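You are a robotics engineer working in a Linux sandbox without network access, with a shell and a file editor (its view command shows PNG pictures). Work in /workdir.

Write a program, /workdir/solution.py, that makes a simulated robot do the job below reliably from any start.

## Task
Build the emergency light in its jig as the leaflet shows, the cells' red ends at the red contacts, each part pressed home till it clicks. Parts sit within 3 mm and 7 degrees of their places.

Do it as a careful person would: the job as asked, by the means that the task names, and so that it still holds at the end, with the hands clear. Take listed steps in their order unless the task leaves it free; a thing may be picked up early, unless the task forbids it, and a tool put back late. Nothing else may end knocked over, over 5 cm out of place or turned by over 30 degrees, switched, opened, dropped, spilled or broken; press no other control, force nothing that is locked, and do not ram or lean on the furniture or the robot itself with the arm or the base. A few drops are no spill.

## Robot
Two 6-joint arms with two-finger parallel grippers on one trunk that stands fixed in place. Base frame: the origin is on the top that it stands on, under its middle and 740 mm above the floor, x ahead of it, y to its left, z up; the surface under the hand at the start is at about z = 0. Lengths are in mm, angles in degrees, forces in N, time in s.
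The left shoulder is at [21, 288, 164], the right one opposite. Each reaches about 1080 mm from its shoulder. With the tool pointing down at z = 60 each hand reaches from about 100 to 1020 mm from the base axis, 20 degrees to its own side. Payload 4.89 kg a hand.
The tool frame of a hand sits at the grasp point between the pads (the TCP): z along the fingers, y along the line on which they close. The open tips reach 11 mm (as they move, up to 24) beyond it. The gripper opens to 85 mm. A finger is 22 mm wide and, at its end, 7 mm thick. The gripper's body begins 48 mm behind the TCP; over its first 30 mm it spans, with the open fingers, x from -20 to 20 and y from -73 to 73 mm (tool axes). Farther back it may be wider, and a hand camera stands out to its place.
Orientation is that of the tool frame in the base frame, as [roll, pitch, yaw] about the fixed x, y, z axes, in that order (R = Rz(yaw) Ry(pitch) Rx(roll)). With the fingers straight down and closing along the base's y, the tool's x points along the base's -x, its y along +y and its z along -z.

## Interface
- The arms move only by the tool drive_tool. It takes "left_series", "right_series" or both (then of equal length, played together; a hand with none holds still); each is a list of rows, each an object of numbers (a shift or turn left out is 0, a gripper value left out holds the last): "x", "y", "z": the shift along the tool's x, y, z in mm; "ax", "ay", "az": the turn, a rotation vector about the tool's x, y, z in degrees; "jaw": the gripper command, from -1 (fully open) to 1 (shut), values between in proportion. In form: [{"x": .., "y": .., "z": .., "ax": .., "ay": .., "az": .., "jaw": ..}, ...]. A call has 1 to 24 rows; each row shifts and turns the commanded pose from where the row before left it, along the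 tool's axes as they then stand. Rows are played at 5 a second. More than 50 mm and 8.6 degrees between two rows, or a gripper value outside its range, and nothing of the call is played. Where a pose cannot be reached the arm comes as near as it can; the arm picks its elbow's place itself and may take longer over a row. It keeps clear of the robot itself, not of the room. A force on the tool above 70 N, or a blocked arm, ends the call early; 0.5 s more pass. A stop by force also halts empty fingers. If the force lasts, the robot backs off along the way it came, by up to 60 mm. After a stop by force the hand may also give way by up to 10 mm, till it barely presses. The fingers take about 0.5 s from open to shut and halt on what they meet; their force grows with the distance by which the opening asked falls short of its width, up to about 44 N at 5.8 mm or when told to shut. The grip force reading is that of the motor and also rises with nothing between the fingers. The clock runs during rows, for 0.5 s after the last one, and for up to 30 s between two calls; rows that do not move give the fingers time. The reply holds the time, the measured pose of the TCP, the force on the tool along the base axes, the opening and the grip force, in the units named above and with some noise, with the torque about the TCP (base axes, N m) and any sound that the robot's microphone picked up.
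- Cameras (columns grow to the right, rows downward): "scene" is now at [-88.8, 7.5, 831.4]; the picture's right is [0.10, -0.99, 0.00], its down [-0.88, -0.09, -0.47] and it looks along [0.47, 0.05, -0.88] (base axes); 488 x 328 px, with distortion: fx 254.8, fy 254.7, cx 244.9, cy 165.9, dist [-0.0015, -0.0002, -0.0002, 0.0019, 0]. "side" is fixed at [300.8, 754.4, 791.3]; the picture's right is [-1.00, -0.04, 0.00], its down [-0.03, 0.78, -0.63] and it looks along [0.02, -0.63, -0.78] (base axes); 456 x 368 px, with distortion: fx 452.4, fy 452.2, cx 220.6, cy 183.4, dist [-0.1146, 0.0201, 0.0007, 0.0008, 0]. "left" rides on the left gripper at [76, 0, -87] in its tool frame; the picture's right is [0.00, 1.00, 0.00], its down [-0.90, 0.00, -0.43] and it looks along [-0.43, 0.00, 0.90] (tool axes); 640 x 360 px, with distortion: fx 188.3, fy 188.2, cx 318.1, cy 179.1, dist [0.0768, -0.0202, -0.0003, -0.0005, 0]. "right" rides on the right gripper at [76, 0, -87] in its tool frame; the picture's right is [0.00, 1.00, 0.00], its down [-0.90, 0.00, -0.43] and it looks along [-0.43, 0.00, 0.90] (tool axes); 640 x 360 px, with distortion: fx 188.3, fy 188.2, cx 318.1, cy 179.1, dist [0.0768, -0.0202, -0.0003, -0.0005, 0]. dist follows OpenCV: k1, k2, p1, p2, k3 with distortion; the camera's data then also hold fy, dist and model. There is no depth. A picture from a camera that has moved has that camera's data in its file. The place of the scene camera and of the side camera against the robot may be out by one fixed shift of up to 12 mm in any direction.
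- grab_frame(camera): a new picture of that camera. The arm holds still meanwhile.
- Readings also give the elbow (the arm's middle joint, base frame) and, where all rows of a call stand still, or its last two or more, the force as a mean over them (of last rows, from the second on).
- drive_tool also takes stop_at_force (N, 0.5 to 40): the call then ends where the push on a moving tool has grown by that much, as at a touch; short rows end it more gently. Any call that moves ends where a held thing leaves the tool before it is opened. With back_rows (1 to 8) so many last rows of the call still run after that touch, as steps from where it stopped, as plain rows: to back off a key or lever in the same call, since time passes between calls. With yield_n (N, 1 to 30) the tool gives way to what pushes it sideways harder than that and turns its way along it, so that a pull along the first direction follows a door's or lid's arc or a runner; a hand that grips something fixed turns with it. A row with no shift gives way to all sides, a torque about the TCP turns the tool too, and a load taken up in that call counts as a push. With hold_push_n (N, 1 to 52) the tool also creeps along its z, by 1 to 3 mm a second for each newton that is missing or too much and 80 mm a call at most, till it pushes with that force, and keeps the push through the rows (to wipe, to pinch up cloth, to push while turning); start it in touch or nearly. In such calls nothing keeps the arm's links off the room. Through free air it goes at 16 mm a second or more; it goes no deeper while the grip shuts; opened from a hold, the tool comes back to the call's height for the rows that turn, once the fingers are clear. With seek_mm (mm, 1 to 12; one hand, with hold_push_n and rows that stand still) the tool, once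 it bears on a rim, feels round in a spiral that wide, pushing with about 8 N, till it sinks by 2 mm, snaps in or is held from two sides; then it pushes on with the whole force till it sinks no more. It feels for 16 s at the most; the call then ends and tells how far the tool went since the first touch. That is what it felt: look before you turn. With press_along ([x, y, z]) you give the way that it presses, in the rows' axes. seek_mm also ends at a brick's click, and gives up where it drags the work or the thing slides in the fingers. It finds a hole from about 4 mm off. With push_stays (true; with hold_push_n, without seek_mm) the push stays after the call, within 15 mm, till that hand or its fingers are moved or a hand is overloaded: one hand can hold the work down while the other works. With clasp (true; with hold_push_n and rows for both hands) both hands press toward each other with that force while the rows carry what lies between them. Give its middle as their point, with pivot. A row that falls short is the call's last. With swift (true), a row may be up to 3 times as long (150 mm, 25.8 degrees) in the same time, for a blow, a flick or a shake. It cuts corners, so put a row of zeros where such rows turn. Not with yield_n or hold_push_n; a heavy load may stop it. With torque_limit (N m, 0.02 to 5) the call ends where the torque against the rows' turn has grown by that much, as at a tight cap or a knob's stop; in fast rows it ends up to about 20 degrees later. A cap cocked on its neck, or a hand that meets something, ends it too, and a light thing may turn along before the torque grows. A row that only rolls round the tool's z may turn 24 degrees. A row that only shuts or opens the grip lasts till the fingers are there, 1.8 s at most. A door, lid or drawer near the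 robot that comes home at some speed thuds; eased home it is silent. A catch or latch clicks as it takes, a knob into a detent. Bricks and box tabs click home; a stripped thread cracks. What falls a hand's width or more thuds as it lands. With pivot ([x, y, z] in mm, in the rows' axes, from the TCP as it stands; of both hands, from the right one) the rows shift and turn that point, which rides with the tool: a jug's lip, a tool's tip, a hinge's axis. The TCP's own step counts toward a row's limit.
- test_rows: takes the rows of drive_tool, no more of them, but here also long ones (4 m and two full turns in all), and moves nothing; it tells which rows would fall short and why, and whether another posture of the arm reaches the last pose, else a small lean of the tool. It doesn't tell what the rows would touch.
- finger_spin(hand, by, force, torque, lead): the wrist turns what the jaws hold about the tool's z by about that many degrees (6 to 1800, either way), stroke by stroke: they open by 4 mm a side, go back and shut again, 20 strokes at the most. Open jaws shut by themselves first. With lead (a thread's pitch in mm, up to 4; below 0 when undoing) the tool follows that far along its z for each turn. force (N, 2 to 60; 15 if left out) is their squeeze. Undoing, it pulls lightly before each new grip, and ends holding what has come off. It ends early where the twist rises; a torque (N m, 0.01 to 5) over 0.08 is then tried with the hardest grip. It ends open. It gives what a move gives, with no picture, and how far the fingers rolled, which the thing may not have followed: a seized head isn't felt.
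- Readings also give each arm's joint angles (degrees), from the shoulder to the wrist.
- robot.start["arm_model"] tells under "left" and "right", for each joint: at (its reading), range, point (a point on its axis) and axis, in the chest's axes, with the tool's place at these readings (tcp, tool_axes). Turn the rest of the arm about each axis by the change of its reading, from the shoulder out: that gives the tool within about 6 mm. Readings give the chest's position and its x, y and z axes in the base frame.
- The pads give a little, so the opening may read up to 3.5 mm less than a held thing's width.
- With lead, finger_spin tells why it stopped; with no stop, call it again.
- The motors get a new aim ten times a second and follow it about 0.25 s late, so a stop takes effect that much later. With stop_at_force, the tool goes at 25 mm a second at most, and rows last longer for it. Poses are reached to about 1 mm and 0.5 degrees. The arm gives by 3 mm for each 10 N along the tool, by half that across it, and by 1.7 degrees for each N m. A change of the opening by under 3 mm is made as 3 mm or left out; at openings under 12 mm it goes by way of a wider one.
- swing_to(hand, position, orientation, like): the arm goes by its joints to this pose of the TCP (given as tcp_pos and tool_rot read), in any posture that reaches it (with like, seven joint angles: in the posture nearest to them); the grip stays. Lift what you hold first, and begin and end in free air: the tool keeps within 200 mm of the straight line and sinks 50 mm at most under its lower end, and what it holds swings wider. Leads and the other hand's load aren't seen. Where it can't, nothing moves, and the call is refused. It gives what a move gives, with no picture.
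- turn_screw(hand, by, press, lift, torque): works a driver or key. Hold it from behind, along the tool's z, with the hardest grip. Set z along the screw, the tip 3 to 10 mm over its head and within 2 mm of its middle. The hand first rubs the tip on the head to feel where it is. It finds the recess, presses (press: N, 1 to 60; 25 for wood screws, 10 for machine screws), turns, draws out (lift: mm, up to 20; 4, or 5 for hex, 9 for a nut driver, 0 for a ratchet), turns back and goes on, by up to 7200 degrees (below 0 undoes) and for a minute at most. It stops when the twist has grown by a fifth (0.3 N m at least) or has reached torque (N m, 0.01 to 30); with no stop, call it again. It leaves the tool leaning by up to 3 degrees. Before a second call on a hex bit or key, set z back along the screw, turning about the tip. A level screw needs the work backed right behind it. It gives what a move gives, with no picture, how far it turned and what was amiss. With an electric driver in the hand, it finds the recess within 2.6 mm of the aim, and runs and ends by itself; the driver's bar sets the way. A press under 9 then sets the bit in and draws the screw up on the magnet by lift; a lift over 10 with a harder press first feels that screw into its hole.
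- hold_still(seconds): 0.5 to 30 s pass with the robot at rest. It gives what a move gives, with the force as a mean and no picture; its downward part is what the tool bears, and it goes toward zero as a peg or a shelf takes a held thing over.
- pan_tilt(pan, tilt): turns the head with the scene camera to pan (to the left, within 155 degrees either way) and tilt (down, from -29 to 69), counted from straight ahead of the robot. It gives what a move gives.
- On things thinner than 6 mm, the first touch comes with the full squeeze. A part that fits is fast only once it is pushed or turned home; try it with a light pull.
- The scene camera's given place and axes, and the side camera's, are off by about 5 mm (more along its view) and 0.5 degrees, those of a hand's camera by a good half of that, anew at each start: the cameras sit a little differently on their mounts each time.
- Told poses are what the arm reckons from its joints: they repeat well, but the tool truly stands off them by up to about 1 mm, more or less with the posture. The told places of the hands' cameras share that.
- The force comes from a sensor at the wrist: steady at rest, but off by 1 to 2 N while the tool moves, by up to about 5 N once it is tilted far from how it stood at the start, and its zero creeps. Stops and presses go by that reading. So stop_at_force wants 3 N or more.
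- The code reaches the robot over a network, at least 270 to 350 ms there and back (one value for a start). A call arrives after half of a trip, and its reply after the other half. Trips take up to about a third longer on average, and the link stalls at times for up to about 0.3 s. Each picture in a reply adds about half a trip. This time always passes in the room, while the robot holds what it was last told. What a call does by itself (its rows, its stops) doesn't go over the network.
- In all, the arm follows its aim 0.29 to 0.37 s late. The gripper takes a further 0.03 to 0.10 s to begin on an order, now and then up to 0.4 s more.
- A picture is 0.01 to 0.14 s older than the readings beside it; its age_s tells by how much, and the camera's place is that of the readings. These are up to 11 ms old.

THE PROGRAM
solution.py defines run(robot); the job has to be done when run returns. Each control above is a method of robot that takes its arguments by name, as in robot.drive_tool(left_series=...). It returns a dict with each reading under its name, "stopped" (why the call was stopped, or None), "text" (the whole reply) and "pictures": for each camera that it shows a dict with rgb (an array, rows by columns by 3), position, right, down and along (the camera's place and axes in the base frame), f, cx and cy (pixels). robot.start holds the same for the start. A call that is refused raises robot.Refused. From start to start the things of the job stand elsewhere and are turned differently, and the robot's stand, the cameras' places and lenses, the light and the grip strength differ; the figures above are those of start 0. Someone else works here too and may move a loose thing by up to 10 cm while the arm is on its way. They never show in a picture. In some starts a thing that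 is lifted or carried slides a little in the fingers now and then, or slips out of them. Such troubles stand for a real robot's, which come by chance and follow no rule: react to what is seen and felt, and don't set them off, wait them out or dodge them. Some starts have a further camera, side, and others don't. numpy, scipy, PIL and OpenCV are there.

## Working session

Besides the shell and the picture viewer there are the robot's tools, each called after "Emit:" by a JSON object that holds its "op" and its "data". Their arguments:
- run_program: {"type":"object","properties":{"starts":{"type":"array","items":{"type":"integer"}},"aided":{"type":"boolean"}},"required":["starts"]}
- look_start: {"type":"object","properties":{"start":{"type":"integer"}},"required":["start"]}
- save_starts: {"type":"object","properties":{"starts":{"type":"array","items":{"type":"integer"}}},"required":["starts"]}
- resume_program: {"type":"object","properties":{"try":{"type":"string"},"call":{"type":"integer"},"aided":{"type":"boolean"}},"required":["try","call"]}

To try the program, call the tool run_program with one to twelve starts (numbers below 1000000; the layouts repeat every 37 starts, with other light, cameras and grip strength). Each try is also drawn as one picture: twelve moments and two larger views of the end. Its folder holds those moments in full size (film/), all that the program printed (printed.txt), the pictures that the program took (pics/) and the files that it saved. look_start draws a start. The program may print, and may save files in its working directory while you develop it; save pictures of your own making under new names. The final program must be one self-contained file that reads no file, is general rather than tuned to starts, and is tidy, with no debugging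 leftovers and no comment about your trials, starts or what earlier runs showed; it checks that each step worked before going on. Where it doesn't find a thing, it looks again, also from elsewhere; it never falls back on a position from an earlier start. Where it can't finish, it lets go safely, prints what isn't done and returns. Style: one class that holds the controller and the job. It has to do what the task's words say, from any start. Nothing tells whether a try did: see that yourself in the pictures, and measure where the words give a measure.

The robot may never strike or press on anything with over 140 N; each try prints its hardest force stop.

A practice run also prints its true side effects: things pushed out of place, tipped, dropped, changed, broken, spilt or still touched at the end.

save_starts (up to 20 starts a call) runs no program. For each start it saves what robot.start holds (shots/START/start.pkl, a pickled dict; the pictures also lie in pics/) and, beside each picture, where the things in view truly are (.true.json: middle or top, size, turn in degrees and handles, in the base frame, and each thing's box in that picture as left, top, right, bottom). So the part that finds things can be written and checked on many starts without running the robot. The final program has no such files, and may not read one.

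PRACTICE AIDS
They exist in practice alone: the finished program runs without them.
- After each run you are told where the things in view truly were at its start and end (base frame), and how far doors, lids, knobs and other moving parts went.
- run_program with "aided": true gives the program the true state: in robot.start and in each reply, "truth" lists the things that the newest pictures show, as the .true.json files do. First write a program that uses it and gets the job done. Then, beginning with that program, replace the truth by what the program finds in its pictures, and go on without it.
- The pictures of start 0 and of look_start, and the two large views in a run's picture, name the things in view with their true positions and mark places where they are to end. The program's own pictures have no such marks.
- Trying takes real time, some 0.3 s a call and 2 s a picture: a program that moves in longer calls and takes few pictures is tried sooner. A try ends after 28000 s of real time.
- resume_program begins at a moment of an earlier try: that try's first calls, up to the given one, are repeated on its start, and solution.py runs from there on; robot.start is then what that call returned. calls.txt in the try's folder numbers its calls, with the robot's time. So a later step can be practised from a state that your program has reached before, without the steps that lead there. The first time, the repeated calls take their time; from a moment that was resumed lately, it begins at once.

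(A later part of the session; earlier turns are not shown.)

```bash
cd /workdir/dev; cat src/b_models.py src/b_kinds.py src/e_plan.py
```

```text
# Colours are told apart in pictures that are balanced so that the mat has the colour MAT everywhere.
MAT = np.array([.56, .79, 1.], np.float32)
RED, ORANGE, YELLOW, GREEN, DARK_GREEN, WHITE, GREY, BLACK = range(8)
PALETTE = np.array([(1.38, .58, .57), (1.68, 1.14, .66), (1.63, 1.48, .62), (.58, 1.3, .8), (.39, .6, .45), (1.65, 1.75, 1.8),
                    (1.1, 1.2, 1.27), (.49, .53, .56)], np.float32)
LIGHTER = np.array([.75, .75, .8, .75, .8, .55, .55, .55], np.float32)[:, None]
DARKER = np.array([.75, .75, .8, .75, .8, .55, .55, 1.], np.float32)[:, None]
CONTRAST = np.array([.2, .3, .25, .15, .15, .2, .15, .1])
BLOOM = .4


def likeness(rgb):
    """How like each colour of the palette pixels look: 1 for that colour, 0 for the mat or anything as far from it."""
    def apart(colour):
        logs = np.log(np.maximum(colour, 0) + np.float32(.1))[..., None, :] - np.log(PALETTE + np.float32(.1))
        level = logs.mean(-1, keepdims=True)
        return norm(logs - np.where(level > 0, LIGHTER, DARKER) * level, axis=-1)

    return np.maximum(1 - apart(rgb) / apart(MAT), 0)


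def block(colour, middle, size):
    return colour, np.array(list(itertools.product((-.5, .5), repeat=3))) * size + middle


def placed(T, solids):
    return [(colour, apply(T, corners)) for colour, corners in solids]


def drum(colour, middle, rings, axis=2):
    """A solid of revolution about an axis, from (radius, place along the axis) of each of its rings."""
    angles = np.radians(np.arange(0, 360, 18))
    points = [(r * np.cos(a), r * np.sin(a), h) for r, h in rings for a in angles]
    return colour, np.roll(points, axis + 1, axis=1) + middle


def model(solids, spacing=1.5):
    """A thing made of coloured convex solids: their face planes and points spaced along their edges."""
    planes, starts, samples = [], [], []
    for index, (colour, corners) in enumerate(solids):
        hull = ConvexHull(corners)
        faces, face_of = np.unique(hull.equations.round(5) + 0., axis=0, return_inverse=True)
        starts.append(len(planes))
        planes += list(faces)
        for i, neighbours in enumerate(hull.neighbors):
            for j in neighbours[face_of[neighbours] > face_of[i]]:
                a, b = corners[np.intersect1d(hull.simplices[i], hull.simplices[j])]
                count = max(1, round(norm(b - a) / spacing))
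                samples += [np.r_[a + (b - a) * (k + .5) / count, (b - a) / count, index, starts[-1] + face_of[[i, j]]] for k in range(count)]
    samples = np.array(samples)
    return Record(solids=solids, planes=np.array(planes), starts=starts, colours=np.array([colour for colour, _ in solids]),
                  middles=np.array([corners.mean(0) for _, corners in solids]), points=samples[:, :3], steps=samples[:, 3:6],
                  solid=samples[:, 6].astype(int), faces=samples[:, 7:].astype(int))


def pierce(shape, eye, points):
    """For rays from the eye through points, where they enter each solid of a model: 1 at the point, infinite if they miss."""
    height = shape.planes[:, :3] @ eye + shape.planes[:, 3]
    slope = (points - eye) @ shape.planes[:, :3].T
    cross = -height / np.where(abs(slope) < 1e-9, 1e-9, slope)
    enter = np.maximum.reduceat(np.where(slope <= -1e-9, cross, -np.inf), shape.starts, axis=-1)
    leave = np.minimum.reduceat(np.where(slope > -1e-9, cross, np.inf), shape.starts, axis=-1)
    return np.where((enter < leave) & (leave > 0), enter, np.inf)


def gripper_solids(width):
    """Convex solids in the tool frame that hold what the hand's own camera sees of the gripper."""
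    tip, half = tip_reach(width), width / 2
    finger = [(x, half + y, tip - z) for x in (-12, 12) for y, z in ((-1, 1), (8, 1), (15, 9), (19, 40), (-1, 40))]
    linkage = [(x * k, y, z) for k in (-1, 1) for x, y, z in ((14, half, tip - 38), (14, half + 33, tip - 40), (21, 72, -62), (21, 3, -55))]
    palm = [(x, y, z) for x in (-21, 21) for y in (-40, 40) for z in (-48, -70)]
    return [np.array(corners) * (1, side, 1) for corners in (finger, linkage) for side in (-1, 1)] + [np.array(palm, float)]


# Each part is described as it sits in the housing, about the middle of its bounding box: x points away
# from the robot, y to the left, z up.
SOLIDS = {
    'grommet': [block(BLACK, (0, y, 0), (20, 3, 19)) for y in (-4.5, 4.5)] + [block(BLACK, (0, 0, 2), (12, 6, 15))],
    'board': [block(DARK_GREEN, (0, 0, -8.5), (44, 50, 2)), block(YELLOW, (0, 0, 1), (24.5, 20, 17)), block(BLACK, (0, 0, 1.1), (8, 20.2, 17.2))]
    + [drum(GREY, (15 * k, -18 * k, 0), [(3, 2), (3, 3)]) for k in (-1, 1)],
    'fuse': [block(RED, (0, 0, 4), (26, 12, 14)), block(WHITE, (0, 0, -7), (20, 2, 8))],
    'terminal': [block(ORANGE, (0, 0, 0), (40, 16, 18))] + [drum(WHITE, (x, 0, 9), [(3.3, -1), (3.3, .2)]) for x in (-13, 0, 13)]
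    + [block(BLACK, (x, 0, -1.3), (6, 16.3, 6)) for x in (-13, 0, 13)],
    'cell': [drum(GREEN, (0, 0, 0), [(6.9, -25), (6.9, 15.2)], 0), drum(RED, (0, 0, 0), [(6.9, 15.2), (6.9, 23.5)], 0),
             drum(GREY, (0, 0, 0), [(5.8, -25.2), (5.8, -24)], 0)],
    'strip': [block(WHITE, (0, 0, -3.5), (46, 290, 2))] + [block(WHITE, (x, 0, 0), (2, 290, 9)) for x in (-22, 22)]
    + [drum(YELLOW, (0, y, 0), [(5.5, -2.5), (5.5, 3)]) for y in (-70, 70)],
    'cap': [drum(GREEN, (0, 0, 0), [(6.5, -6.5), (6.5, 3), (4, 6.5)])],
    'dome': [drum(WHITE, (0, 0, 0), [(15, -7), (15, 1), (13, 3.8), (9, 6), (3, 7)]), drum(BLACK, (0, 0, 0), [(8.3, -7.1), (8.3, -6.6)])],
    'cover': [block(GREY, (x, 0, -12), (12, 320, 2)) for x in (-31, 31)] + [block(GREY, (0, y, -12), (74, 11, 2)) for y in (-154.5, 154.5)],
    'rest': [block(GREY, (0, 0, -3.5), (40, 124, 5))],
    'stand': [block(GREY, (0, 0, -4.5), (44, 36, 3))],
}


def part(name, count, size, grip=((0, 0, 0), 0, 0), rests=(), tumbles=(), span=180, turns=(0, 180), handles=(), across=(0, 1, 2),
         hover=25., mouth=0., caught=0., push=None, force=36., clicks=True):
    """What there is to know about one kind of thing.

    grip     the grasp that fits it: fingertips, closing direction, width and tilt
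    rests    the poses in which it lies ready to be taken
    tumbles  pitch and roll of the other ways in which it can land after a fall
    span     the turn on the bench after which it looks the same again from above
    turns    the turns about its own z that leave it the same
    handles  middle and size of the blocks that the fingers may take, along the axes in `across`; the first is the usual one
    hover    the height over its seat to which it is carried
    mouth    the height over its seat under which it has entered its guides
    caught   the height under which the guides hold it without the fingers
    push     where the shut fingertips press it
    force    how hard it may be pushed while it is still held
    """
    size, tumbles = np.array(size, float), [pose(pitch=pitch, roll=roll) for pitch, roll in tumbles]
    spacing = max(1.5, size.max() / 80)
    return name, Record(shape=model(SOLIDS[name], spacing), count=count, size=size, long=size[1] > 200,
                        skin=model(SOLIDS[name] + [block(GREY, *handle) for handle in handles], spacing).points,
                        grip=grasp(*grip), width=grip[2], rests=rests or [pose(z=size[2] / 2)], span=span, turns=turns,
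                        tumbles=[shifted(T, UP * (abs(T[2, :3]) @ size) / 2) for T in tumbles],
                        handles=np.array(handles or [((0, 0, 0), size)], float), across=across, hover=hover, mouth=mouth,
                        caught=caught, push=push or [(0, 0, size[2] / 2)], force=force, clicks=clicks)


ROUND = tuple(range(0, 360, 30))
KINDS = dict([
    part('strip', 1, (46, 290, 9), ((0, 0, -3), 90, 46), tumbles=[(0, 17), (0, -17)], mouth=5, caught=1.5,
         handles=[((0, 0, 0), (46, 290, 9)), ((22, 0, 1), (2, 290, 7)), ((-22, 0, 1), (2, 290, 7))],
         push=[(0, 110, -2.5), (0, -110, -2.5)], force=12., clicks=False),
    part('cover', 1, (74, 320, 34), ((0, 0, -4.5), 90, 56), tumbles=[(0, 22), (0, -22)], handles=[((0, 0, 5.5), (56, 300, 23))],
         hover=38., mouth=3, caught=2.2),
    part('board', 1, (44, 50, 19), ((0, 0, -2.5), 90, 24.5), tumbles=[(0, 180), (0, 131), (120, 0)],
         handles=[((0, 0, 2.75), (24.5, 20, 13.5))], across=(0,), mouth=3, caught=2.5),
    part('cell', 3, (50, 14, 14), ((0, 0, -5), 0, 14), [pose(z=7), pose(z=13)], span=360, turns=(0,), across=(1,), mouth=8.5, caught=7),
    part('terminal', 1, (40, 16, 18), ((0, 0, -1), 0, 16), tumbles=[(0, 90), (0, 180), (90, 0)], mouth=3, caught=2.5),
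    part('dome', 2, (30, 30, 14), ((0, 0, -5.5), 0, 30), tumbles=[(90, 0), (0, 180)], span=0, turns=ROUND, mouth=3.2, caught=2.5),
    part('fuse', 1, (26, 12, 22), ((0, 4.2, 2), -90, 26, -33), [pose(z=6, roll=90)], [(0, 0), (0, 180), (90, 0)], span=360,
         mouth=9.5, caught=6.5, force=26.),
    part('rest', 1, (40, 124, 12)),
    part('stand', 1, (44, 36, 12)),
    part('grommet', 2, (20, 12, 19), ((0, 4.2, 1.5), -90, 20, -33), [pose(z=6, roll=90)], [(0, 0), (0, 180), (90, 0)], span=90,
         hover=28., mouth=12, caught=12, force=0),
    part('cap', 1, (13, 13, 13), ((0, 0, -2.5), 0, 13), tumbles=[(90, 0), (0, 180)], span=0, turns=ROUND, mouth=3.5, caught=2.5),
])
HOUSING = ([block(WHITE, (0, 0, 1.75), (74, 320, 3.5)), block(BLACK, (0, 72, 8), (28, 10.5, 9.4))]
           + [block(WHITE, (x, 0, 12), (2.5, 320, 24)) for x in (-35.75, 35.75)]
           + [block(WHITE, (x, y, 12), (30.5, 2.5, 24)) for x in (-21.75, 21.75) for y in (-158.75, 158.75)]
           + [block(WHITE, (0, y, 4.5), (14, 2.5, 9)) for y in (-158.75, 158.75)]
           + [block(BLACK, (x, y, 6), (5, 20, 5)) for x in (-17, 17) for y in (-35, -67, -99)]
           + [block(RED, (27.2, y, 13), (2, 10, 12)) for y in (-35, -67, -99)])
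SHELL = model([block(WHITE, (0, 0, 12), (74, 320, 24))], 20.)
LEAFLET = model([(WHITE, np.array([(x, y, z) for y in (-210., 210.) for x, z in ((-96, 0), (96, 265), (96, 262), (-93, 0))]))], 5.)
STEPS = [('grommet', (0, 158.75, 14.5)), ('grommet', (0, -158.75, 14.5)),
         ('board', (0, 22, 16.5)), ('fuse', (0, 72, 15.5)), ('terminal', (0, 106, 13)),
         ('cell', (0, -35, 15)), ('cell', (0, -67, 15)), ('cell', (0, -99, 15)),
         ('strip', (0, 0, 36.5)),
         ('cap', (0, 0, 40.5)), ('dome', (0, 70, 41)), ('dome', (0, -70, 41)),
         ('cover', (0, 0, 37))]
POST_BOXES = [(pose(0, y, 20.5), (12, 12, 41)) for y in (-135, 135)]
HOUSING_BOXES = [(pose(z=12), (74, 320, 24))] + POST_BOXES
JIG_BOXES = [(pose(x * i, y * j, 7.5), size) for i in (-1, 1) for j in (-1, 1)
             for x, y, size in ((36.5, 169, (30, 18, 15)), (44, 150, (15, 24, 15)))]
LEAFLET_BOXES = [(pose(24, 0, 115, pitch=-54), (330, 424, 60)), (pose(50, 0, 90), (96, 424, 180))]
WALLS = [(pose(490), (200, 4000, 4000)), (pose(0, -700), (4000, 200, 4000))]
UNSEEN = (pose(900), (1000, 4000, 560))
    # ---- Choosing grasps ----

    @staticmethod
    def outline(kind, T):
        """Small spheres over the faces of a part at pose T."""
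        axes = [np.linspace(2 - s / 2, s / 2 - 2, int(min(s / 14 + 2, 14))) for s in kind.size[:2]]
        points = np.array(list(itertools.product(*axes, (2 - kind.size[2] / 2, kind.size[2] / 2 - 2))))
        return np.c_[apply(T, points), np.full(len(points), 2.)]

    @staticmethod
    def standoff(T):
        """The pose from which the camera sees what the fingers will take at T."""
        return shifted(T @ pose(z=-34), UP * 8)

    @staticmethod
    def awkwardness(posture, body_gap):
        radius, roll = posture[1], abs(posture[5])
        return 4 * max(0., 26 - body_gap) + abs(radius - 420) / 15 + max(0., 240 - radius) + roll / 25 + max(0., roll - 155)

    def strain(self, hand, T, opening, boxes):
        """How awkward it is to bring the fingers to T and lift them again; None if they cannot."""
        poses = [T, self.line(T, self.standoff(T), 22.)[1], self.standoff(T), shifted(T, UP * 10)]
        postures = np.array([self.posture(hand, P) for P in poses])
        if not self.links(hand, postures)[2].all():
            return None
        room, body = self.clearance(hand, postures, opening, boxes, other=PARK[OTHER[hand]])
        if room.min() < 0 or body.min() < -20 or body[2] < 0:
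            return None
        return self.awkwardness(postures[0], body.min())

    def take_cost(self, hand, T, width, boxes):
        """The strain of a grasp at T and the widest opening that has room there, or None."""
        for spare, penalty in ((12, 0), (7, 12)):
            spheres = hand_spheres(width + spare)
            spheres[:, :3] = apply(T, spheres[:, :3])
            cost = self.strain(hand, T, width + spare, boxes) if self.box_gaps(spheres, boxes).min() >= 0 else None
            if cost is not None:
                return cost + penalty, width + spare

    def beside(self, thing):
        """The obstacles to a grasp of this thing; for one that has fallen, the work is taken piece by piece."""
        if thing.flat:
            return self.obstacles([thing] + [t for t in self.things if t.name == 'rest' and thing.name == 'cell' and thing.pose[2, 3] > 10])
        pieces = [(pose(*(corners.min(0) + corners.max(0)) / 2), np.ptp(corners, axis=0)) for _, corners in self.assembly.solids]
        return self.obstacles([thing] + [t for t in self.things if t.seated], pieces + POST_BOXES)

    def seatings(self, thing, seat):
        """For each hand and each of the two fitting grasps, the easiest way to hold a part in its seat."""
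        kind, ways = KINDS[thing.name], {}
        boxes = self.obstacles([t for t in self.things if t.seated or t is thing], [])
        for hand, flip, turn in itertools.product(HANDS, (0, 180), (0, 180)[:len(kind.turns)]):
            target = seat @ pose(yaw=turn)
            cost = self.strain(hand, self.housing @ target @ pose(yaw=flip) @ kind.grip, kind.width + 8, boxes)
            if cost is not None and cost < ways.get((hand, flip), (np.inf,))[0]:
                ways[hand, flip] = cost, target
        return ways

    def fittings(self, name, at, boxes, seatings):
        """Plans that take a part from the pose `at` straight into its seat, easiest first."""
        kind, plans = KINDS[name], []
        for (hand, flip), (cost, target) in seatings.items():
            grip = pose(yaw=flip) @ kind.grip
            for turn in (t for t in kind.turns if t < 180):
                T = at @ pose(yaw=turn) @ grip
                take = self.take_cost(hand, T, kind.width, boxes) if T[2, 2] < -.4 else None
                if take:
                    plans.append(Record(hand=hand, turn=turn, grip=grip, width=kind.width, opening=take[1], target=target,
                                        final=True, cost=cost + take[0], key=(hand, flip, turn)))
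        return sorted(plans, key=lambda plan: plan.cost)

    def pinches(self, thing, cramped):
        """Where the fingers can take a thing: a frame at their tips, the width and a penalty. Cramped places call for more ways."""
        kind = KINDS[thing.name]
        handles, across = (kind.handles, range(3)) if cramped else (kind.handles[:1], kind.across)
        if self.lean(kind, thing.pose) > 45:
            handles, across = [(np.zeros(3), kind.size)], range(3)
        for (middle, size), turn, i in itertools.product(handles, [t for t in kind.turns if t < 180], across):
            axes = (thing.pose @ pose(yaw=turn))[:3, :3].T
            slant = np.degrees(np.arcsin(np.clip(axes[i, 2], -1, 1)))
            if size[i] > 60 or abs(slant) > (46 if cramped else 25) or (kind.turns == ROUND and i != 0 and (i, turn) != (2, 0)):
                continue
            frame = pose(*apply(thing.pose, middle), np.degrees(np.arctan2(axes[i, 1], axes[i, 0])) - 90, 0, slant)
            steep = abs(axes @ frame[:3, 2])
            j, k = sorted({0, 1, 2} - {i}, key=lambda axis: steep[axis])
            depth = min(size[j] / max(steep[j], .01), size[k] / steep[k])
            slides = range(-120, 121, 40) if kind.long else np.arange(-15, 16, 3) if cramped else (0,)
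            for slide, rise in itertools.product(slides, (1.8, 3.5, 5, 8, 11, 14) if cramped else (1.8, 10)[:1 + (depth > 25)]):
                if abs(slide) < size[j] / 2 + 1 and rise < depth - 4:
                    penalty = abs(slide) / (4 if kind.long else 1) + abs(slant) / 2 + 2 * norm(middle[:2])
                    yield shifted(frame @ pose(z=rise - depth / 2), axes[j] * slide), size[i], penalty

    @staticmethod
    def bite(kind, held, width):
        """How far within the edges of both pads the fingers get hold of a part that lies between them as `held` says."""
        x, y, z = apply(held, kind.skin).T
        within = np.minimum(11 - abs(x), tip_reach(width) - z)
        return min(within[abs(side * y - width / 2) < .6].max(initial=0.) for side in (-1, 1))

    def holds(self, thing):
        """Grasps not tried yet that can lift a thing from where it lies, easiest first."""
        boxes, holds = self.beside(thing), []
        for cramped in (False, True):
            for (frame, width, penalty), spin, tilt in itertools.product(self.pinches(thing, cramped), (0, 180), TILTS):
                lean = 11 * np.sin(np.radians(tilt))
                T = frame @ pose(yaw=spin) @ grasp((-lean, 0, abs(lean)), 0, width, tilt)
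                bite = self.bite(KINDS[thing.name], inv(T) @ thing.pose, width)
                for hand in HANDS if bite > 2.5 else ():
                    key = hand, round(np.degrees(np.arctan2(T[1, 1], T[0, 1])) / 20), tilt, round((penalty + 100 / bite) / 5)
                    take = key not in thing.failed and self.take_cost(hand, T, width, boxes)
                    if take:
                        holds.append(Record(hand=hand, turn=0, grip=inv(thing.pose) @ T, width=width, opening=take[1], target=None,
                                            final=False, cost=take[0] + abs(tilt) / 3 + penalty + 100 / bite, key=key))
            if holds:
                break
        return sorted(holds, key=lambda hold: hold.cost)

    @staticmethod
    def lean(kind, T):
        """By how many degrees a part at pose T is tipped out of the way in which it should lie."""
        return np.degrees(np.arccos(np.clip(max(T[2, :3] @ (kind.rests[0] @ pose(yaw=turn))[2, :3] for turn in kind.turns[::len(kind.turns) // 2 or 1]), -1, 1)))

    def laid(self, kind, held, opening):
        """How to set down a part that lies in the hand as `held` says: how badly it will then lie, and its pose over the spot.

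        One that cannot be turned far enough to drop back onto its base is stood squarely on its side, for a second go.
        """
        ways, spheres = [], hand_spheres(opening)
        for tilt in range(-48, 61, 2):
            tool = pose(pitch=tilt) @ DOWN
            T = tool @ held
            bottom, fingers = T[2, 3] - abs(T[2, :3]) @ kind.size / 2, (apply(tool, spheres[:, :3])[:, 2] - spheres[:, 3]).min() - .5
            lean = self.lean(kind, T)
            ways.append((min(lean + 110 * (lean > 45), 110 + 3 * abs(lean - 90)) + 4 * max(0., bottom - fingers) + abs(tilt) / 10,
                         shifted(T, -np.r_[T[:2, 3], min(bottom, fingers)])))
        return min(ways, key=lambda way: way[0])

    def free_spots(self, thing):
        """Clear places on the bench to put a thing down, the handiest first."""
        spots = np.array([(x, y, 6, 0) for x in range(170, 600, 30) for y in range(-450, 481, 30)], float)
        room = self.box_gaps(spots, self.obstacles([thing]))[:, :-1].min(1)
        size = np.sort(KINDS[thing.name].size)
        cost = (norm(spots[:, :2] - thing.pose[:2, 3], axis=1) + norm(spots[:, :2] - self.housing[:2, 3], axis=1)
                - 5 * np.minimum(room, 75))
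        return [spots[i, :2] for i in np.argsort(cost) if room[i] > size[1] / 2 + 22
                and all(norm(spots[i, :2] - self.base[hand][:2]) > 250 for hand in HANDS)]

    def transfers(self, thing, seatings):
        """Plans that put a part down in the clear, turned so that a fitting grasp is easy."""
        kind, boxes, holds = KINDS[thing.name], self.obstacles([thing]), self.holds(thing)[:8]
        for spot in self.free_spots(thing)[:120:2] if holds else ():
            plans = []
            for yaw in range(0, 360, 30):
                target = pose(*spot, 0, yaw) @ kind.rests[0]
                if self.box_gaps(self.outline(kind, target), boxes)[:, :-1].min() < 15:
                    continue
                onward = self.fittings(thing.name, target, boxes, seatings)[:1]
                easy = onward and onward[0].cost < 36 and onward[0].opening > kind.width + 8
                for hold in holds if easy else ():
                    cost = self.strain(hold.hand, target @ hold.grip, hold.opening, boxes)
                    if cost is not None and cost < 50:
                        cost += hold.cost + onward[0].cost + 10 * (hold.hand != onward[0].hand)
                        plans.append(Record(**{**vars(hold), 'target': target, 'cost': cost}))
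            yield from sorted(plans, key=lambda plan: plan.cost)

    def plans(self, thing, seat):
        """The ways to get a part on toward its seat, in the order of preference. Those without a target just set it aside."""
        kind = KINDS[thing.name]
        if thing.flat:
            seatings = self.seatings(thing, seat)
            direct = self.fittings(thing.name, thing.pose, self.beside(thing), seatings)
            yield from (plan for plan in direct if plan.cost < 60)
            yield from itertools.islice(self.transfers(thing, seatings), 12)
            yield from (plan for plan in direct if plan.cost >= 60)
        yield from sorted(self.holds(thing), key=lambda hold: hold.cost / 2 + self.laid(kind, inv(hold.grip), hold.width + 9)[0])
```

```bash
cd /workdir/dev; cat src/e_watch.py; cat aided.py run_aided.py
```

```text
    # ---- Keeping track of the bench ----

    def viewpoints(self, point, distance, way):
        """Hands and tool poses from which a hand camera sees a point from that far and about that way, easiest first."""
        boxes, found = self.obstacles(floor=HEADROOM), []
        turns = [pose(yaw=yaw, pitch=tilt) @ DOWN for yaw in range(-150, 181, 30) for tilt in (-12, 5, 20, 35, 50)]
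        poses = [shifted(T, point - T[:3, :3] @ (LENS + SIGHT * distance)) for T in turns]
        sights = np.array([np.linspace(point + UP * 10, apply(T, LENS), 12) for T in poses])
        for hand in HANDS:
            postures = np.array([self.posture(hand, T) for T in poses])
            room, body = self.clearance(hand, postures, 85., boxes, other=PARK[OTHER[hand]])
            screens = np.concatenate([self.links(hand, postures)[1][:, :28], np.tile(MAST, (len(poses), 1, 1))], 1)
            open_sight = (norm(sights[:, :, None] - screens[:, None, :, :3], axis=3) - screens[:, None, :, 3]).min((1, 2))
            far_side = max(0., SIDE[hand] * point[1])
            found += [(self.awkwardness(posture, gap) + abs(posture[5]) / 10 + far_side / 5
                       + (200 + 600 * norm(way[:2])) * (1 - way @ T[:3, :3] @ SIGHT) + 5 * max(0., 20 - sight), hand, T)
                      for T, posture, free, gap, sight in zip(poses, postures, room, body, open_sight) if free > 3 and gap > 5 and sight > 0]
        return [way[1:] for way in sorted(found, key=lambda way: way[0])]

    def aim(self, point, distance, way=-UP):
        """Brings a hand's camera to look at a point from about that far, and returns its picture if it can get there."""
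        for farther in (0, 60, 150):
            for hand, T in self.viewpoints(np.array(point, float), distance + farther, way)[:6]:
                self.park(OTHER[hand])
                if self.travel(hand, T, 85.):
                    return self.look(hand)

    def close_views(self, spots):
        """Close pictures from over some spots."""
        spots = sorted(spots, key=lambda spot: min(norm(spot - self.tcp(hand)[:3, 3]) for hand in HANDS))
        return list(filter(None, (self.aim(spot, 160.) for spot in spots)))

    def overview(self):
        """Looks over the bench from high up, finds the jig and the leaflet, and returns the pictures."""
        for hand in HANDS:
            self.park(hand)
            self.grip(hand, 85.)
        views = [self.look(hand) for hand in HANDS]
        self.leaflet = None
        for point in ((330, 0, 0), (450, 200, 0), (450, -200, 0), None):
            if self.housing is None:
                fits = self.finds(self.bench_chart(views), self.assembly, [(pose(), 360)], 4)
                self.housing = fits[0].pose if fits and fits[0].support > .35 and fits[0].merit > .7 else None
            fits = self.finds(self.bench_chart(views), LEAFLET, [(pose(), 360)], 4)
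            fits = [fit for fit in fits if fit.pose[0, 0] > .5 and fit.support > .35 and fit.merit > .7]
            if self.housing is not None and fits:
                self.leaflet = fits[0].pose
                return views
            if point:
                views += filter(None, [self.aim(point, 420)])
        raise self.Setback(f'the {"housing" if self.housing is None else "leaflet"} is not to be seen')

    def check_leaflet(self):
        """Makes sure with a parked hand's camera that the leaflet still stands where the arms expect it."""
        for hand in [hand for hand in HANDS if self.parked(hand)]:
            fit = self.fit([self.look(hand)], LEAFLET, self.leaflet, (4, 4, .01, .01, .01, 1))
            if fit.expected > 100 and fit.support > .4 and norm(fit.pose[:3, 3] - self.leaflet[:3, 3]) < 8:
                return
        self.overview()

    def look_round(self, views, need, distance):
        """Adds pictures to a list till they show all the open bench at least that sharply."""
        spots = self.housing[:3, 3] + [(x, y, 10) for x in range(-340, 320, 30) for y in range(-570, 571, 30)]
        bases = [self.base[hand] for hand in HANDS] + [np.zeros(3)]
        inside = self.box_gaps(np.c_[spots, 0 * spots[:, 0]], self.obstacles(self.things)).min(1) < 5
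        spots = spots[~inside & (np.min([norm(spots[:, :2] - base[:2], axis=1) for base in bases], axis=0) > 85) & (spots[:, 0] > -20)]
        for view in views:
            spots = spots[self.sharpness(view, spots) < need]
        while len(spots) > 8:
            near = norm(spots[:, None] - spots, axis=2) < distance / 2.5
            point = spots[near[near.sum(1).argmax()]].mean(0)
            view = self.aim(point, distance)
            spots = spots[(norm(spots - point, axis=1) > distance / 4 + norm(spots - point, axis=1).min())]
            if view:
                views.append(view)
                spots = spots[self.sharpness(view, spots) < need]

    def take_stock(self, views, fallen):
        """Finds all loose things anew, in the pictures or among fits of fallen parts. Returns spots to look at for those not surely seen."""
        chart, before, unsure = self.bench_chart(views), self.things, []
        self.things = [thing for thing in before if thing.seated]
        for name, kind in KINDS.items():
            wanted = kind.count - sum(thing.name == name for thing in self.things)
            fits = self.pick_out(chart, name, wanted, fallen[name]) if wanted else []
            if sum(fit.merit > .9 for fit in fits) < wanted:
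                unsure.append(kind)
            for fit in fits:
                same = [old for old in before if old.name == name and not old.seated and norm(old.pose[:2, 3] - fit.pose[:2, 3]) < 6]
                self.things.append(same[0] if same else Record(name=name, pose=fit.pose, flat=True, seated=False, failed=set(), attempts=0))
        return [spot for kind in unsure for spot in self.leftovers(chart, kind.shape.colours[0])]

    def survey(self, closely):
        """Looks over the bench, more closely each time, till all that lies on it or has fallen into the housing has been found."""
        views, fallen = self.overview(), {name: [] for name in KINDS}
        close = self.close_views(apply(self.housing, [(0, y, 24) for y in ((-122, -40, 40, 122) if self.disturbed else (-122, 122))]))
        self.sight_housing(close, pose(z=12), (3, 3, 1, .2, .2, 1))
        views += close
        for name in self.disturbed:
            fallen[name] += self.search(name, close, self.housing[:2, 3], (75, 195), self.guesses(name))[:1]
        self.look_round(views, .25, 300)
        if self.take_stock(views, fallen) or closely:
            for long in [t for t in self.things if self.disturbed - {t.name} and KINDS[t.name].long and not t.seated]:
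                close = self.close_views(apply(long.pose, [(0, y, 10) for y in (-120, -40, 40, 120)]))
                for name in self.disturbed - {long.name}:
                    fallen[name] += self.search(name, close, long.pose[:2, 3], abs(long.pose[:2, :2]) @ (50, 170), [], [long])[:1]
            self.look_round(views, .45, 220)
            close = self.close_views(self.take_stock(views, fallen))
            if close:
                self.take_stock(views + close, fallen)
        self.surveyed = True

    def guesses(self, name):
        """Poses in the housing at which a part that has been let go may well be: where it was last, or in an empty seat."""
        seats = [self.housing @ pose(*place) for other, place in STEPS if other == name]
        known = [thing for thing in self.things if thing.name == name]
        return ([thing.pose for thing in known if not thing.seated and self.over_housing(thing.pose)]
                + [shifted(T, UP * KINDS[name].caught / 2) for T in seats[sum(thing.seated for thing in known):]])

    def over_housing(self, T):
        return bool((abs(apply(inv(self.housing), T[:3, 3])[:2]) < (45, 170)).all())

    @staticmethod
    def settle(thing, T):
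        """Notes where a thing was seen, turned as nearly as it was known before."""
        turned = [T @ pose(yaw=turn) for turn in KINDS[thing.name].turns]
        thing.pose = max(turned, key=lambda P: np.trace(P[:3, :3].T @ thing.pose[:3, :3]))

    def doubt(self, thing):
        """Makes later searches slower to believe in a part at this place."""
        self.mirages.append((thing.name, thing.pose[:2, 3]))

    def choose(self, name, place):
        """The loose part of a kind to try next; one that has fallen into the housing comes first."""
        things = [thing for thing in self.things if thing.name == name and not thing.seated]
        if not things:
            raise self.Setback(f'no {name} is to be seen')
        return min(things, key=lambda thing: (not self.over_housing(thing.pose), thing.attempts, norm(thing.pose[:3, 3] - place)))

    def refit(self, views, thing):
        """Fits a loose thing to pictures; False if it is not where it was."""
        kind = KINDS[thing.name]
        if thing.flat:
            starts = [shifted(thing.pose, UP * (rest[2, 3] - thing.pose[2, 3])) for rest in kind.rests]
            fits = [self.fit(views, kind.shape, T, (3, 3, .01, .01, .01, 4 if kind.span else .01)) for T in starts]
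        else:
            fits = [self.fit(views, kind.shape, thing.pose, (2, 2, 1, 2, 2, 2))]
        on_rest = any((abs(apply(inv(t.pose), thing.pose[:3, 3])) < KINDS['rest'].size / 2 + 5).all() for t in self.things if t.name == 'rest')
        fit = max(fits, key=lambda fit: fit.support + .25 * (on_rest == (fit.pose[2, 3] > 10)))
        if fit.support < (.42 if thing.flat else .25) or fit.expected < 20:
            return False
        self.settle(thing, fit.pose)
        return True

    def inspect(self, thing, again=True):
        """Looks closely at a part, to see just how it and its neighbours lie."""
        kind, disturbed = KINDS[thing.name], thing.name in self.disturbed
        spots = apply(thing.pose, [(0, -120, 0), (0, 120, 0)] if kind.long else [(0, 0, 0)])
        views, before = self.close_views(spots), thing.pose[:3, 3]
        for yaw in (0, 120, 240) * disturbed:
            views += filter(None, [self.aim(before, 160., -pose(yaw=yaw, pitch=32)[:3, 2])])
        thing.views = views
        others = [t for t in self.things if t is not thing and not t.seated]
        for other in others:
            probes = self.outline(KINDS[other.name], other.pose)[:, :3] + UP * 12
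            self.refit([view for view in views if self.sharpness(view, probes).min() > .7], other)
        if views and not (self.find_fallen if disturbed else self.find_lying)(thing, views, others):
            self.doubt(thing)
            raise self.Setback(f'the {thing.name} is not where it was')
        if again and norm(thing.pose[:3, 3] - before) > 45:
            self.inspect(thing, False)
        elif views and thing.name == 'grommet' and thing.flat:
            self.find_top(thing, [*views, self.look(views[-1].hand)])

    def find_lying(self, thing, views, others):
        """Finds a part that lies as it should near where it was."""
        kind = KINDS[thing.name]
        chart = self.cleared(self.chart(views, thing.pose[:2, 3], [norm(kind.size) / 2 + 25] * 2, max(1., kind.size.max() / 100)))
        for other in others:
            if other.name == thing.name:
                self.claim(chart, other.pose, kind.size, -2.)
        for fit in self.pick_out(chart, thing.name, 1):
            self.settle(thing, fit.pose)
            return self.refit(views, thing)
        return False

    def find_fallen(self, thing, views, others):
        """Finds a part near where it was, however it has come to lie."""
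        kind = KINDS[thing.name]
        fits = self.search(thing.name, views, thing.pose[:2, 3], [norm(kind.size) / 2 + 25] * 2, [thing.pose], others)
        fits = [fit for fit in self.polish(thing.name, views, fits) if fit.support > .35 and fit.worth > 0]
        if not fits:
            return False
        thing.pose, thing.flat = fits[0].pose, False
        if fits[0].support * fits[0].trust < .55:
            self.doubt(thing)
        starts = [T for fit in fits[:6] if not self.over_housing(fit.pose) for T in self.resting(kind, fit.pose)]
        if starts:
            still = max((self.fit(views, kind.shape, T, (3, 3, .01, .01, .01, 4)) for T in starts), key=lambda fit: fit.evidence)
            flat = self.lean(kind, still.pose) < 1
            alone = self.box_gaps(self.outline(kind, still.pose), self.obstacles([thing]))[:, :-1].min() > 0
            if still.evidence > fits[0].evidence * (.55 if flat and alone else .85):
                thing.pose, thing.flat = still.pose, flat
        return True

    @staticmethod
    def resting(kind, T):
        """The poses near T in which a part lies still on the bench."""
        for rest in kind.rests + kind.tumbles:
            up = max((T[:3, :3] @ (rest @ pose(yaw=turn))[2, :3] for turn in kind.turns), key=lambda up: up[2])
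            if up[2] > .9 and T[2, 3] < rest[2, 3] + 10:
                axis = np.cross(up, UP)
                P = screw(np.r_[0, 0, 0, axis / (norm(axis) + 1e-9) * np.arccos(min(up[2], 1))]) @ T
                P[:3, 3] = *T[:2, 3], rest[2, 3]
                yield P

    def find_top(self, grommet, views):
        """Tells the top of a lying grommet from its other sides by the pale boss, which sits off the middle of its face."""
        def paleness(T):
            spots = apply(T, np.c_[radii * np.cos(angles), np.full(len(radii), 6.8 * np.sign(T[2, 1])), 1.4 + radii * np.sin(angles)])
            shades = [cv2.remap(view.rgb[..., 0], self.project(view, spots)[0].astype(np.float32)[None], None, cv2.INTER_LINEAR)[0] for view in views]
            return np.mean(shades, axis=0) @ np.sign(5.3 - radii)

        radii, angles = np.repeat([3.9, 4.6, 6., 6.7], 36), np.radians(np.arange(144) * 10)
        fits = [self.fit(views, KINDS['grommet'].shape, grommet.pose @ pose(pitch=turn), (3, 3, .01, .01, .01, 4)) for turn in (0, 90, 180, 270)]
        grommet.pose = max(fits, key=lambda fit: paleness(fit.pose) + 20 * fit.support).pose

    def locate(self, thing, hand):
        """Takes a last look at a part that the fingers are about to take."""
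        view, before = self.look(hand), thing.pose
        if not self.refit([view], thing) or norm(thing.pose[:2, 3] - before[:2, 3]) > 7:
            raise self.Setback(f'the {thing.name} has moved')
        thing.pose = before
        self.refit([view, *thing.views], thing)

    def sight_load(self, seat=None):
        """Sees how the held part lies in the fingers and, over a seat, just where that seat is."""
        load = self.load
        view, kind = self.look(load.hand), KINDS[load.thing.name]
        T = view.tool @ load.held
        frame = shifted(view.tool, T[:3, 3] - view.tool[:3, 3])
        fit = self.fit([view], kind.shape, T, (.01, .3, .01, .01, .01, .1) if kind.long else (1.2, .3, .4, .1, .7, .2), frame=frame)
        if fit.support > .4:
            load.held = inv(view.tool) @ fit.pose
        if seat is not None:
            for _, corners in kind.shape.solids:
                self.blank(view, apply(view.tool @ load.held, corners + 1.5 * np.sign(corners - corners.mean(0))))
            self.sight_housing([view], seat)

    def sight_housing(self, views, seat, spread=(.7, .7, .7, .2, .2, .2)):
        """Corrects the housing's place so that a seat in it is where pictures show it."""
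        fit = self.fit(views, self.assembly, self.housing, spread, (4, 3, 2, 1.5, 1.5), self.housing @ seat)
        if fit.support > .35 and fit.expected > 150:
            turned = pose(yaw=np.degrees(np.arctan2(fit.pose[1, 0], fit.pose[0, 0])))
            self.housing = shifted(turned, ((fit.pose - turned) @ seat)[:3, 3] * (1, 1, 0))

    def confirm(self, thing, seat, hand):
        """Whether a picture shows a part in its seat."""
        return self.fit([self.look(hand)], KINDS[thing.name].shape, self.housing @ seat, (1, 1, .5, .2, .2, .5), (3, 2, 1.5)).support > .3


import pickle, time, traceback
def from_truth(t):
    n = t['name']; c = t['centre']; yaw = t['yaw']
    for key, name in [('grommet', 'grommet'), ('board', 'board'), ('red fuse', 'fuse'), ('terminal', 'terminal'), ('green cell', 'cell'), ('strip', 'strip'), ('cap', 'cap'), ('dome', 'dome'), ('cover', 'cover'), ('rest', 'rest'), ('stand', 'stand'), ('housing', 'housing'), ('leaflet', 'leaflet')]:
        if key in n: break
    else: return None, None
    if name in ('housing', 'leaflet'): return name, pose(c[0], c[1], 0, yaw + 90)
    if name == 'grommet' and t['tilt'] > 45: return name, pose(c[0], c[1], c[2], yaw + 90) @ pose(roll=90)
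    if name == 'fuse' and t['tilt'] > 45: return name, pose(c[0], c[1], c[2], yaw + 270) @ pose(roll=90)
    z = c[2] if abs(c[2] - KINDS[name].size[2] / 2) > 1 else KINDS[name].size[2] / 2
    return name, pose(c[0], c[1], z, yaw + 90)


class Aided(Job):
    last = prev = ''; n = 0; truth = []; tag = ''; about = None
    def note(s, *a):
        with open('log.txt', 'a') as f: print(f"{s.reading['clock']:6.1f}", *a, file=f)
    def drive(s, hand, rows, **o):
        ok = super().drive(hand, rows, **o); r = s.reading
        extra = [l for l in r['text'].split('\n') if not l.startswith(('left_', 'right_', 'chest', 'head', 'clock', 'left joints', 'right joints', 'hardest'))]
        s.note('   ', hand[0], len(rows), r[hand + '_tcp_pos'], r[hand + '_tool_rot'], 'F', r[hand + '_force'], 'w', r[hand + '_gripper_width'], *[e[:200] for e in extra])
        return ok
    def look(s, hand):
        grab = s.robot.grab_frame; got = []
        robot = s.robot; s.robot = Record(grab_frame=lambda **k: (got.append(grab(**k)), got[0])[1])
        try: v = super().look(hand)
        finally: s.robot = robot
        r = got[0]; s.n += 1; s.truth = r.get('truth', [])
        names = [f.name for f in traceback.extract_stack()][::-1]
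        tag = next(n for n in names[1:] if n not in ('aim', '<listcomp>', '<genexpr>', 'close_views', 'look'))
        pic = dict(r['pictures'][hand]); pic['png'] = cv2.imencode('.png', pic.pop('rgb'))[1]; thing = s.about
        load = s.load and dict(hand=s.load.hand, held=s.load.held, name=s.load.thing.name)
        pickle.dump(dict(pic=pic, truth=s.truth, hand=hand, tag=tag, tcp={k: s.tcp(k) for k in HANDS}, width={k: s.width(k) for k in HANDS}, base=s.base, load=load, disturbed=set(s.disturbed), assembly=s.assembly.solids, mount=dict(s.mount), cast=dict(s.cast), leaflet=s.leaflet,
                         thing=thing and (thing.name, thing.pose), things=[(t.name, t.pose, t.seated) for t in s.things], housing=s.housing), open(f'v{s.n:03d}_{tag}_{thing.name if thing else ""}.pkl', 'wb'))
        s.note('look', s.n, tag); return v
    def error(s, name, T):
        c = [(from_truth(t)[1], t) for t in s.truth if from_truth(t)[0] == name]
        if not c: return 'unknown'
        P, t = min(c, key=lambda c: norm(c[0][:3, 3] - T[:3, 3]))
        a = np.degrees(np.arctan2(T[1, 0], T[0, 0]) - np.arctan2(P[1, 0], P[0, 0]))
        if name in ('grommet', 'fuse') and t['tilt'] > 45: a = np.degrees(np.arctan2(T[1, 2], T[0, 2]) - np.arctan2(P[1, 2], P[0, 2]))
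        m = 360 if name in ('cell', 'grommet', 'fuse') and t['tilt'] > 45 or name == 'cell' else 180
        a = 0 if name in ('cap', 'dome') else (a + m / 2) % m - m / 2
        c = np.array(t['centre']) * (1, 1, name not in ('housing', 'leaflet'))
        return f"{np.round(T[:3, 3] - c, 1)} {a:.1f} tilt {t['tilt']}"
    def fit(s, *a, **k):
        f = super().fit(*a, **k); s.prev = s.last; s.last = f'sup {f.support:.2f} len {f.expected:.0f}'; return f
    def take_stock(s, views, ih):
        sure = super().take_stock(views, ih); s.note("STOCK", len(views), len(sure), [(t.name, np.round(t.pose[:3, 3]).astype(int).tolist()) for t in s.things if not t.seated]); return sure
    def overview(s):
        v = super().overview(); s.note('OVERVIEW', s.error('housing', s.housing), s.error('leaflet', s.leaflet)); return v
    def inspect(s, thing, *a):
        s.about = thing
        try: super().inspect(thing, *a)
        finally: s.note('INSPECT', thing.name, s.error(thing.name, thing.pose), s.last, 'flat' if thing.flat else 'FALLEN lean %.0f' % s.lean(KINDS[thing.name], thing.pose), np.round(thing.pose[:3, 3]), 'mytilt %.0f' % np.degrees(np.arccos(np.clip(thing.pose[2, 2], -1, 1))))
    def locate(s, thing, hand):
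        try: super().locate(thing, hand)
        finally: s.note('LOCATE', thing.name, s.error(thing.name, thing.pose), s.last)
    def sight_load(s, seat=None):
        L = s.load; before = L.held; s.inhand = None; super().sight_load(seat); T = s.tcp(L.hand)
        s.note('LOAD', L.thing.name, 'before', s.error(L.thing.name, T @ before), 'after', s.error(L.thing.name, T @ L.held), s.inhand or s.prev + ' ' + s.last)
    def sight_housing(s, *a):
        s.inhand = s.last; super().sight_housing(*a); s.note('HOUSING', s.error('housing', s.housing), s.last)
    def confirm(s, thing, seat, hand):
        ok = super().confirm(thing, seat, hand); s.note('DONE', thing.name, ok, s.clicked, s.error(thing.name, s.housing @ seat), s.last); return ok
    def take(s, thing, plan):
        ok = super().take(thing, plan); s.note('TAKE', thing.name, plan.key, plan.final, round(plan.cost), ok); return ok
    def lower(s, *a):
        g = super().lower(*a); s.note('GAP', round(g, 1)); return g
    def seek(s, hand):
        super().seek(hand); s.note('SEEK')
    def install(s, thing, seat):
        super().install(thing, seat); s.note('HOME', thing.name, s.clicked)
    def recover(s):
        s.note('STEP'); return super().recover()
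    def set_aside(s):
        s.note('ASIDE', s.load.thing.name); return super().set_aside()
    def press(s, *a):
        r = super().press(*a); s.note('PRESS', r[0], round(r[1], 1), s.clicked); return r
    class Setback(Job.Setback):
        def __init__(s, text):
            super().__init__(text)
            with open('log.txt', 'a') as f: print('       SETBACK', text, file=f)


def run(robot):
    job = Aided(robot); job.run(); job.note('cpu', time.process_time())
```

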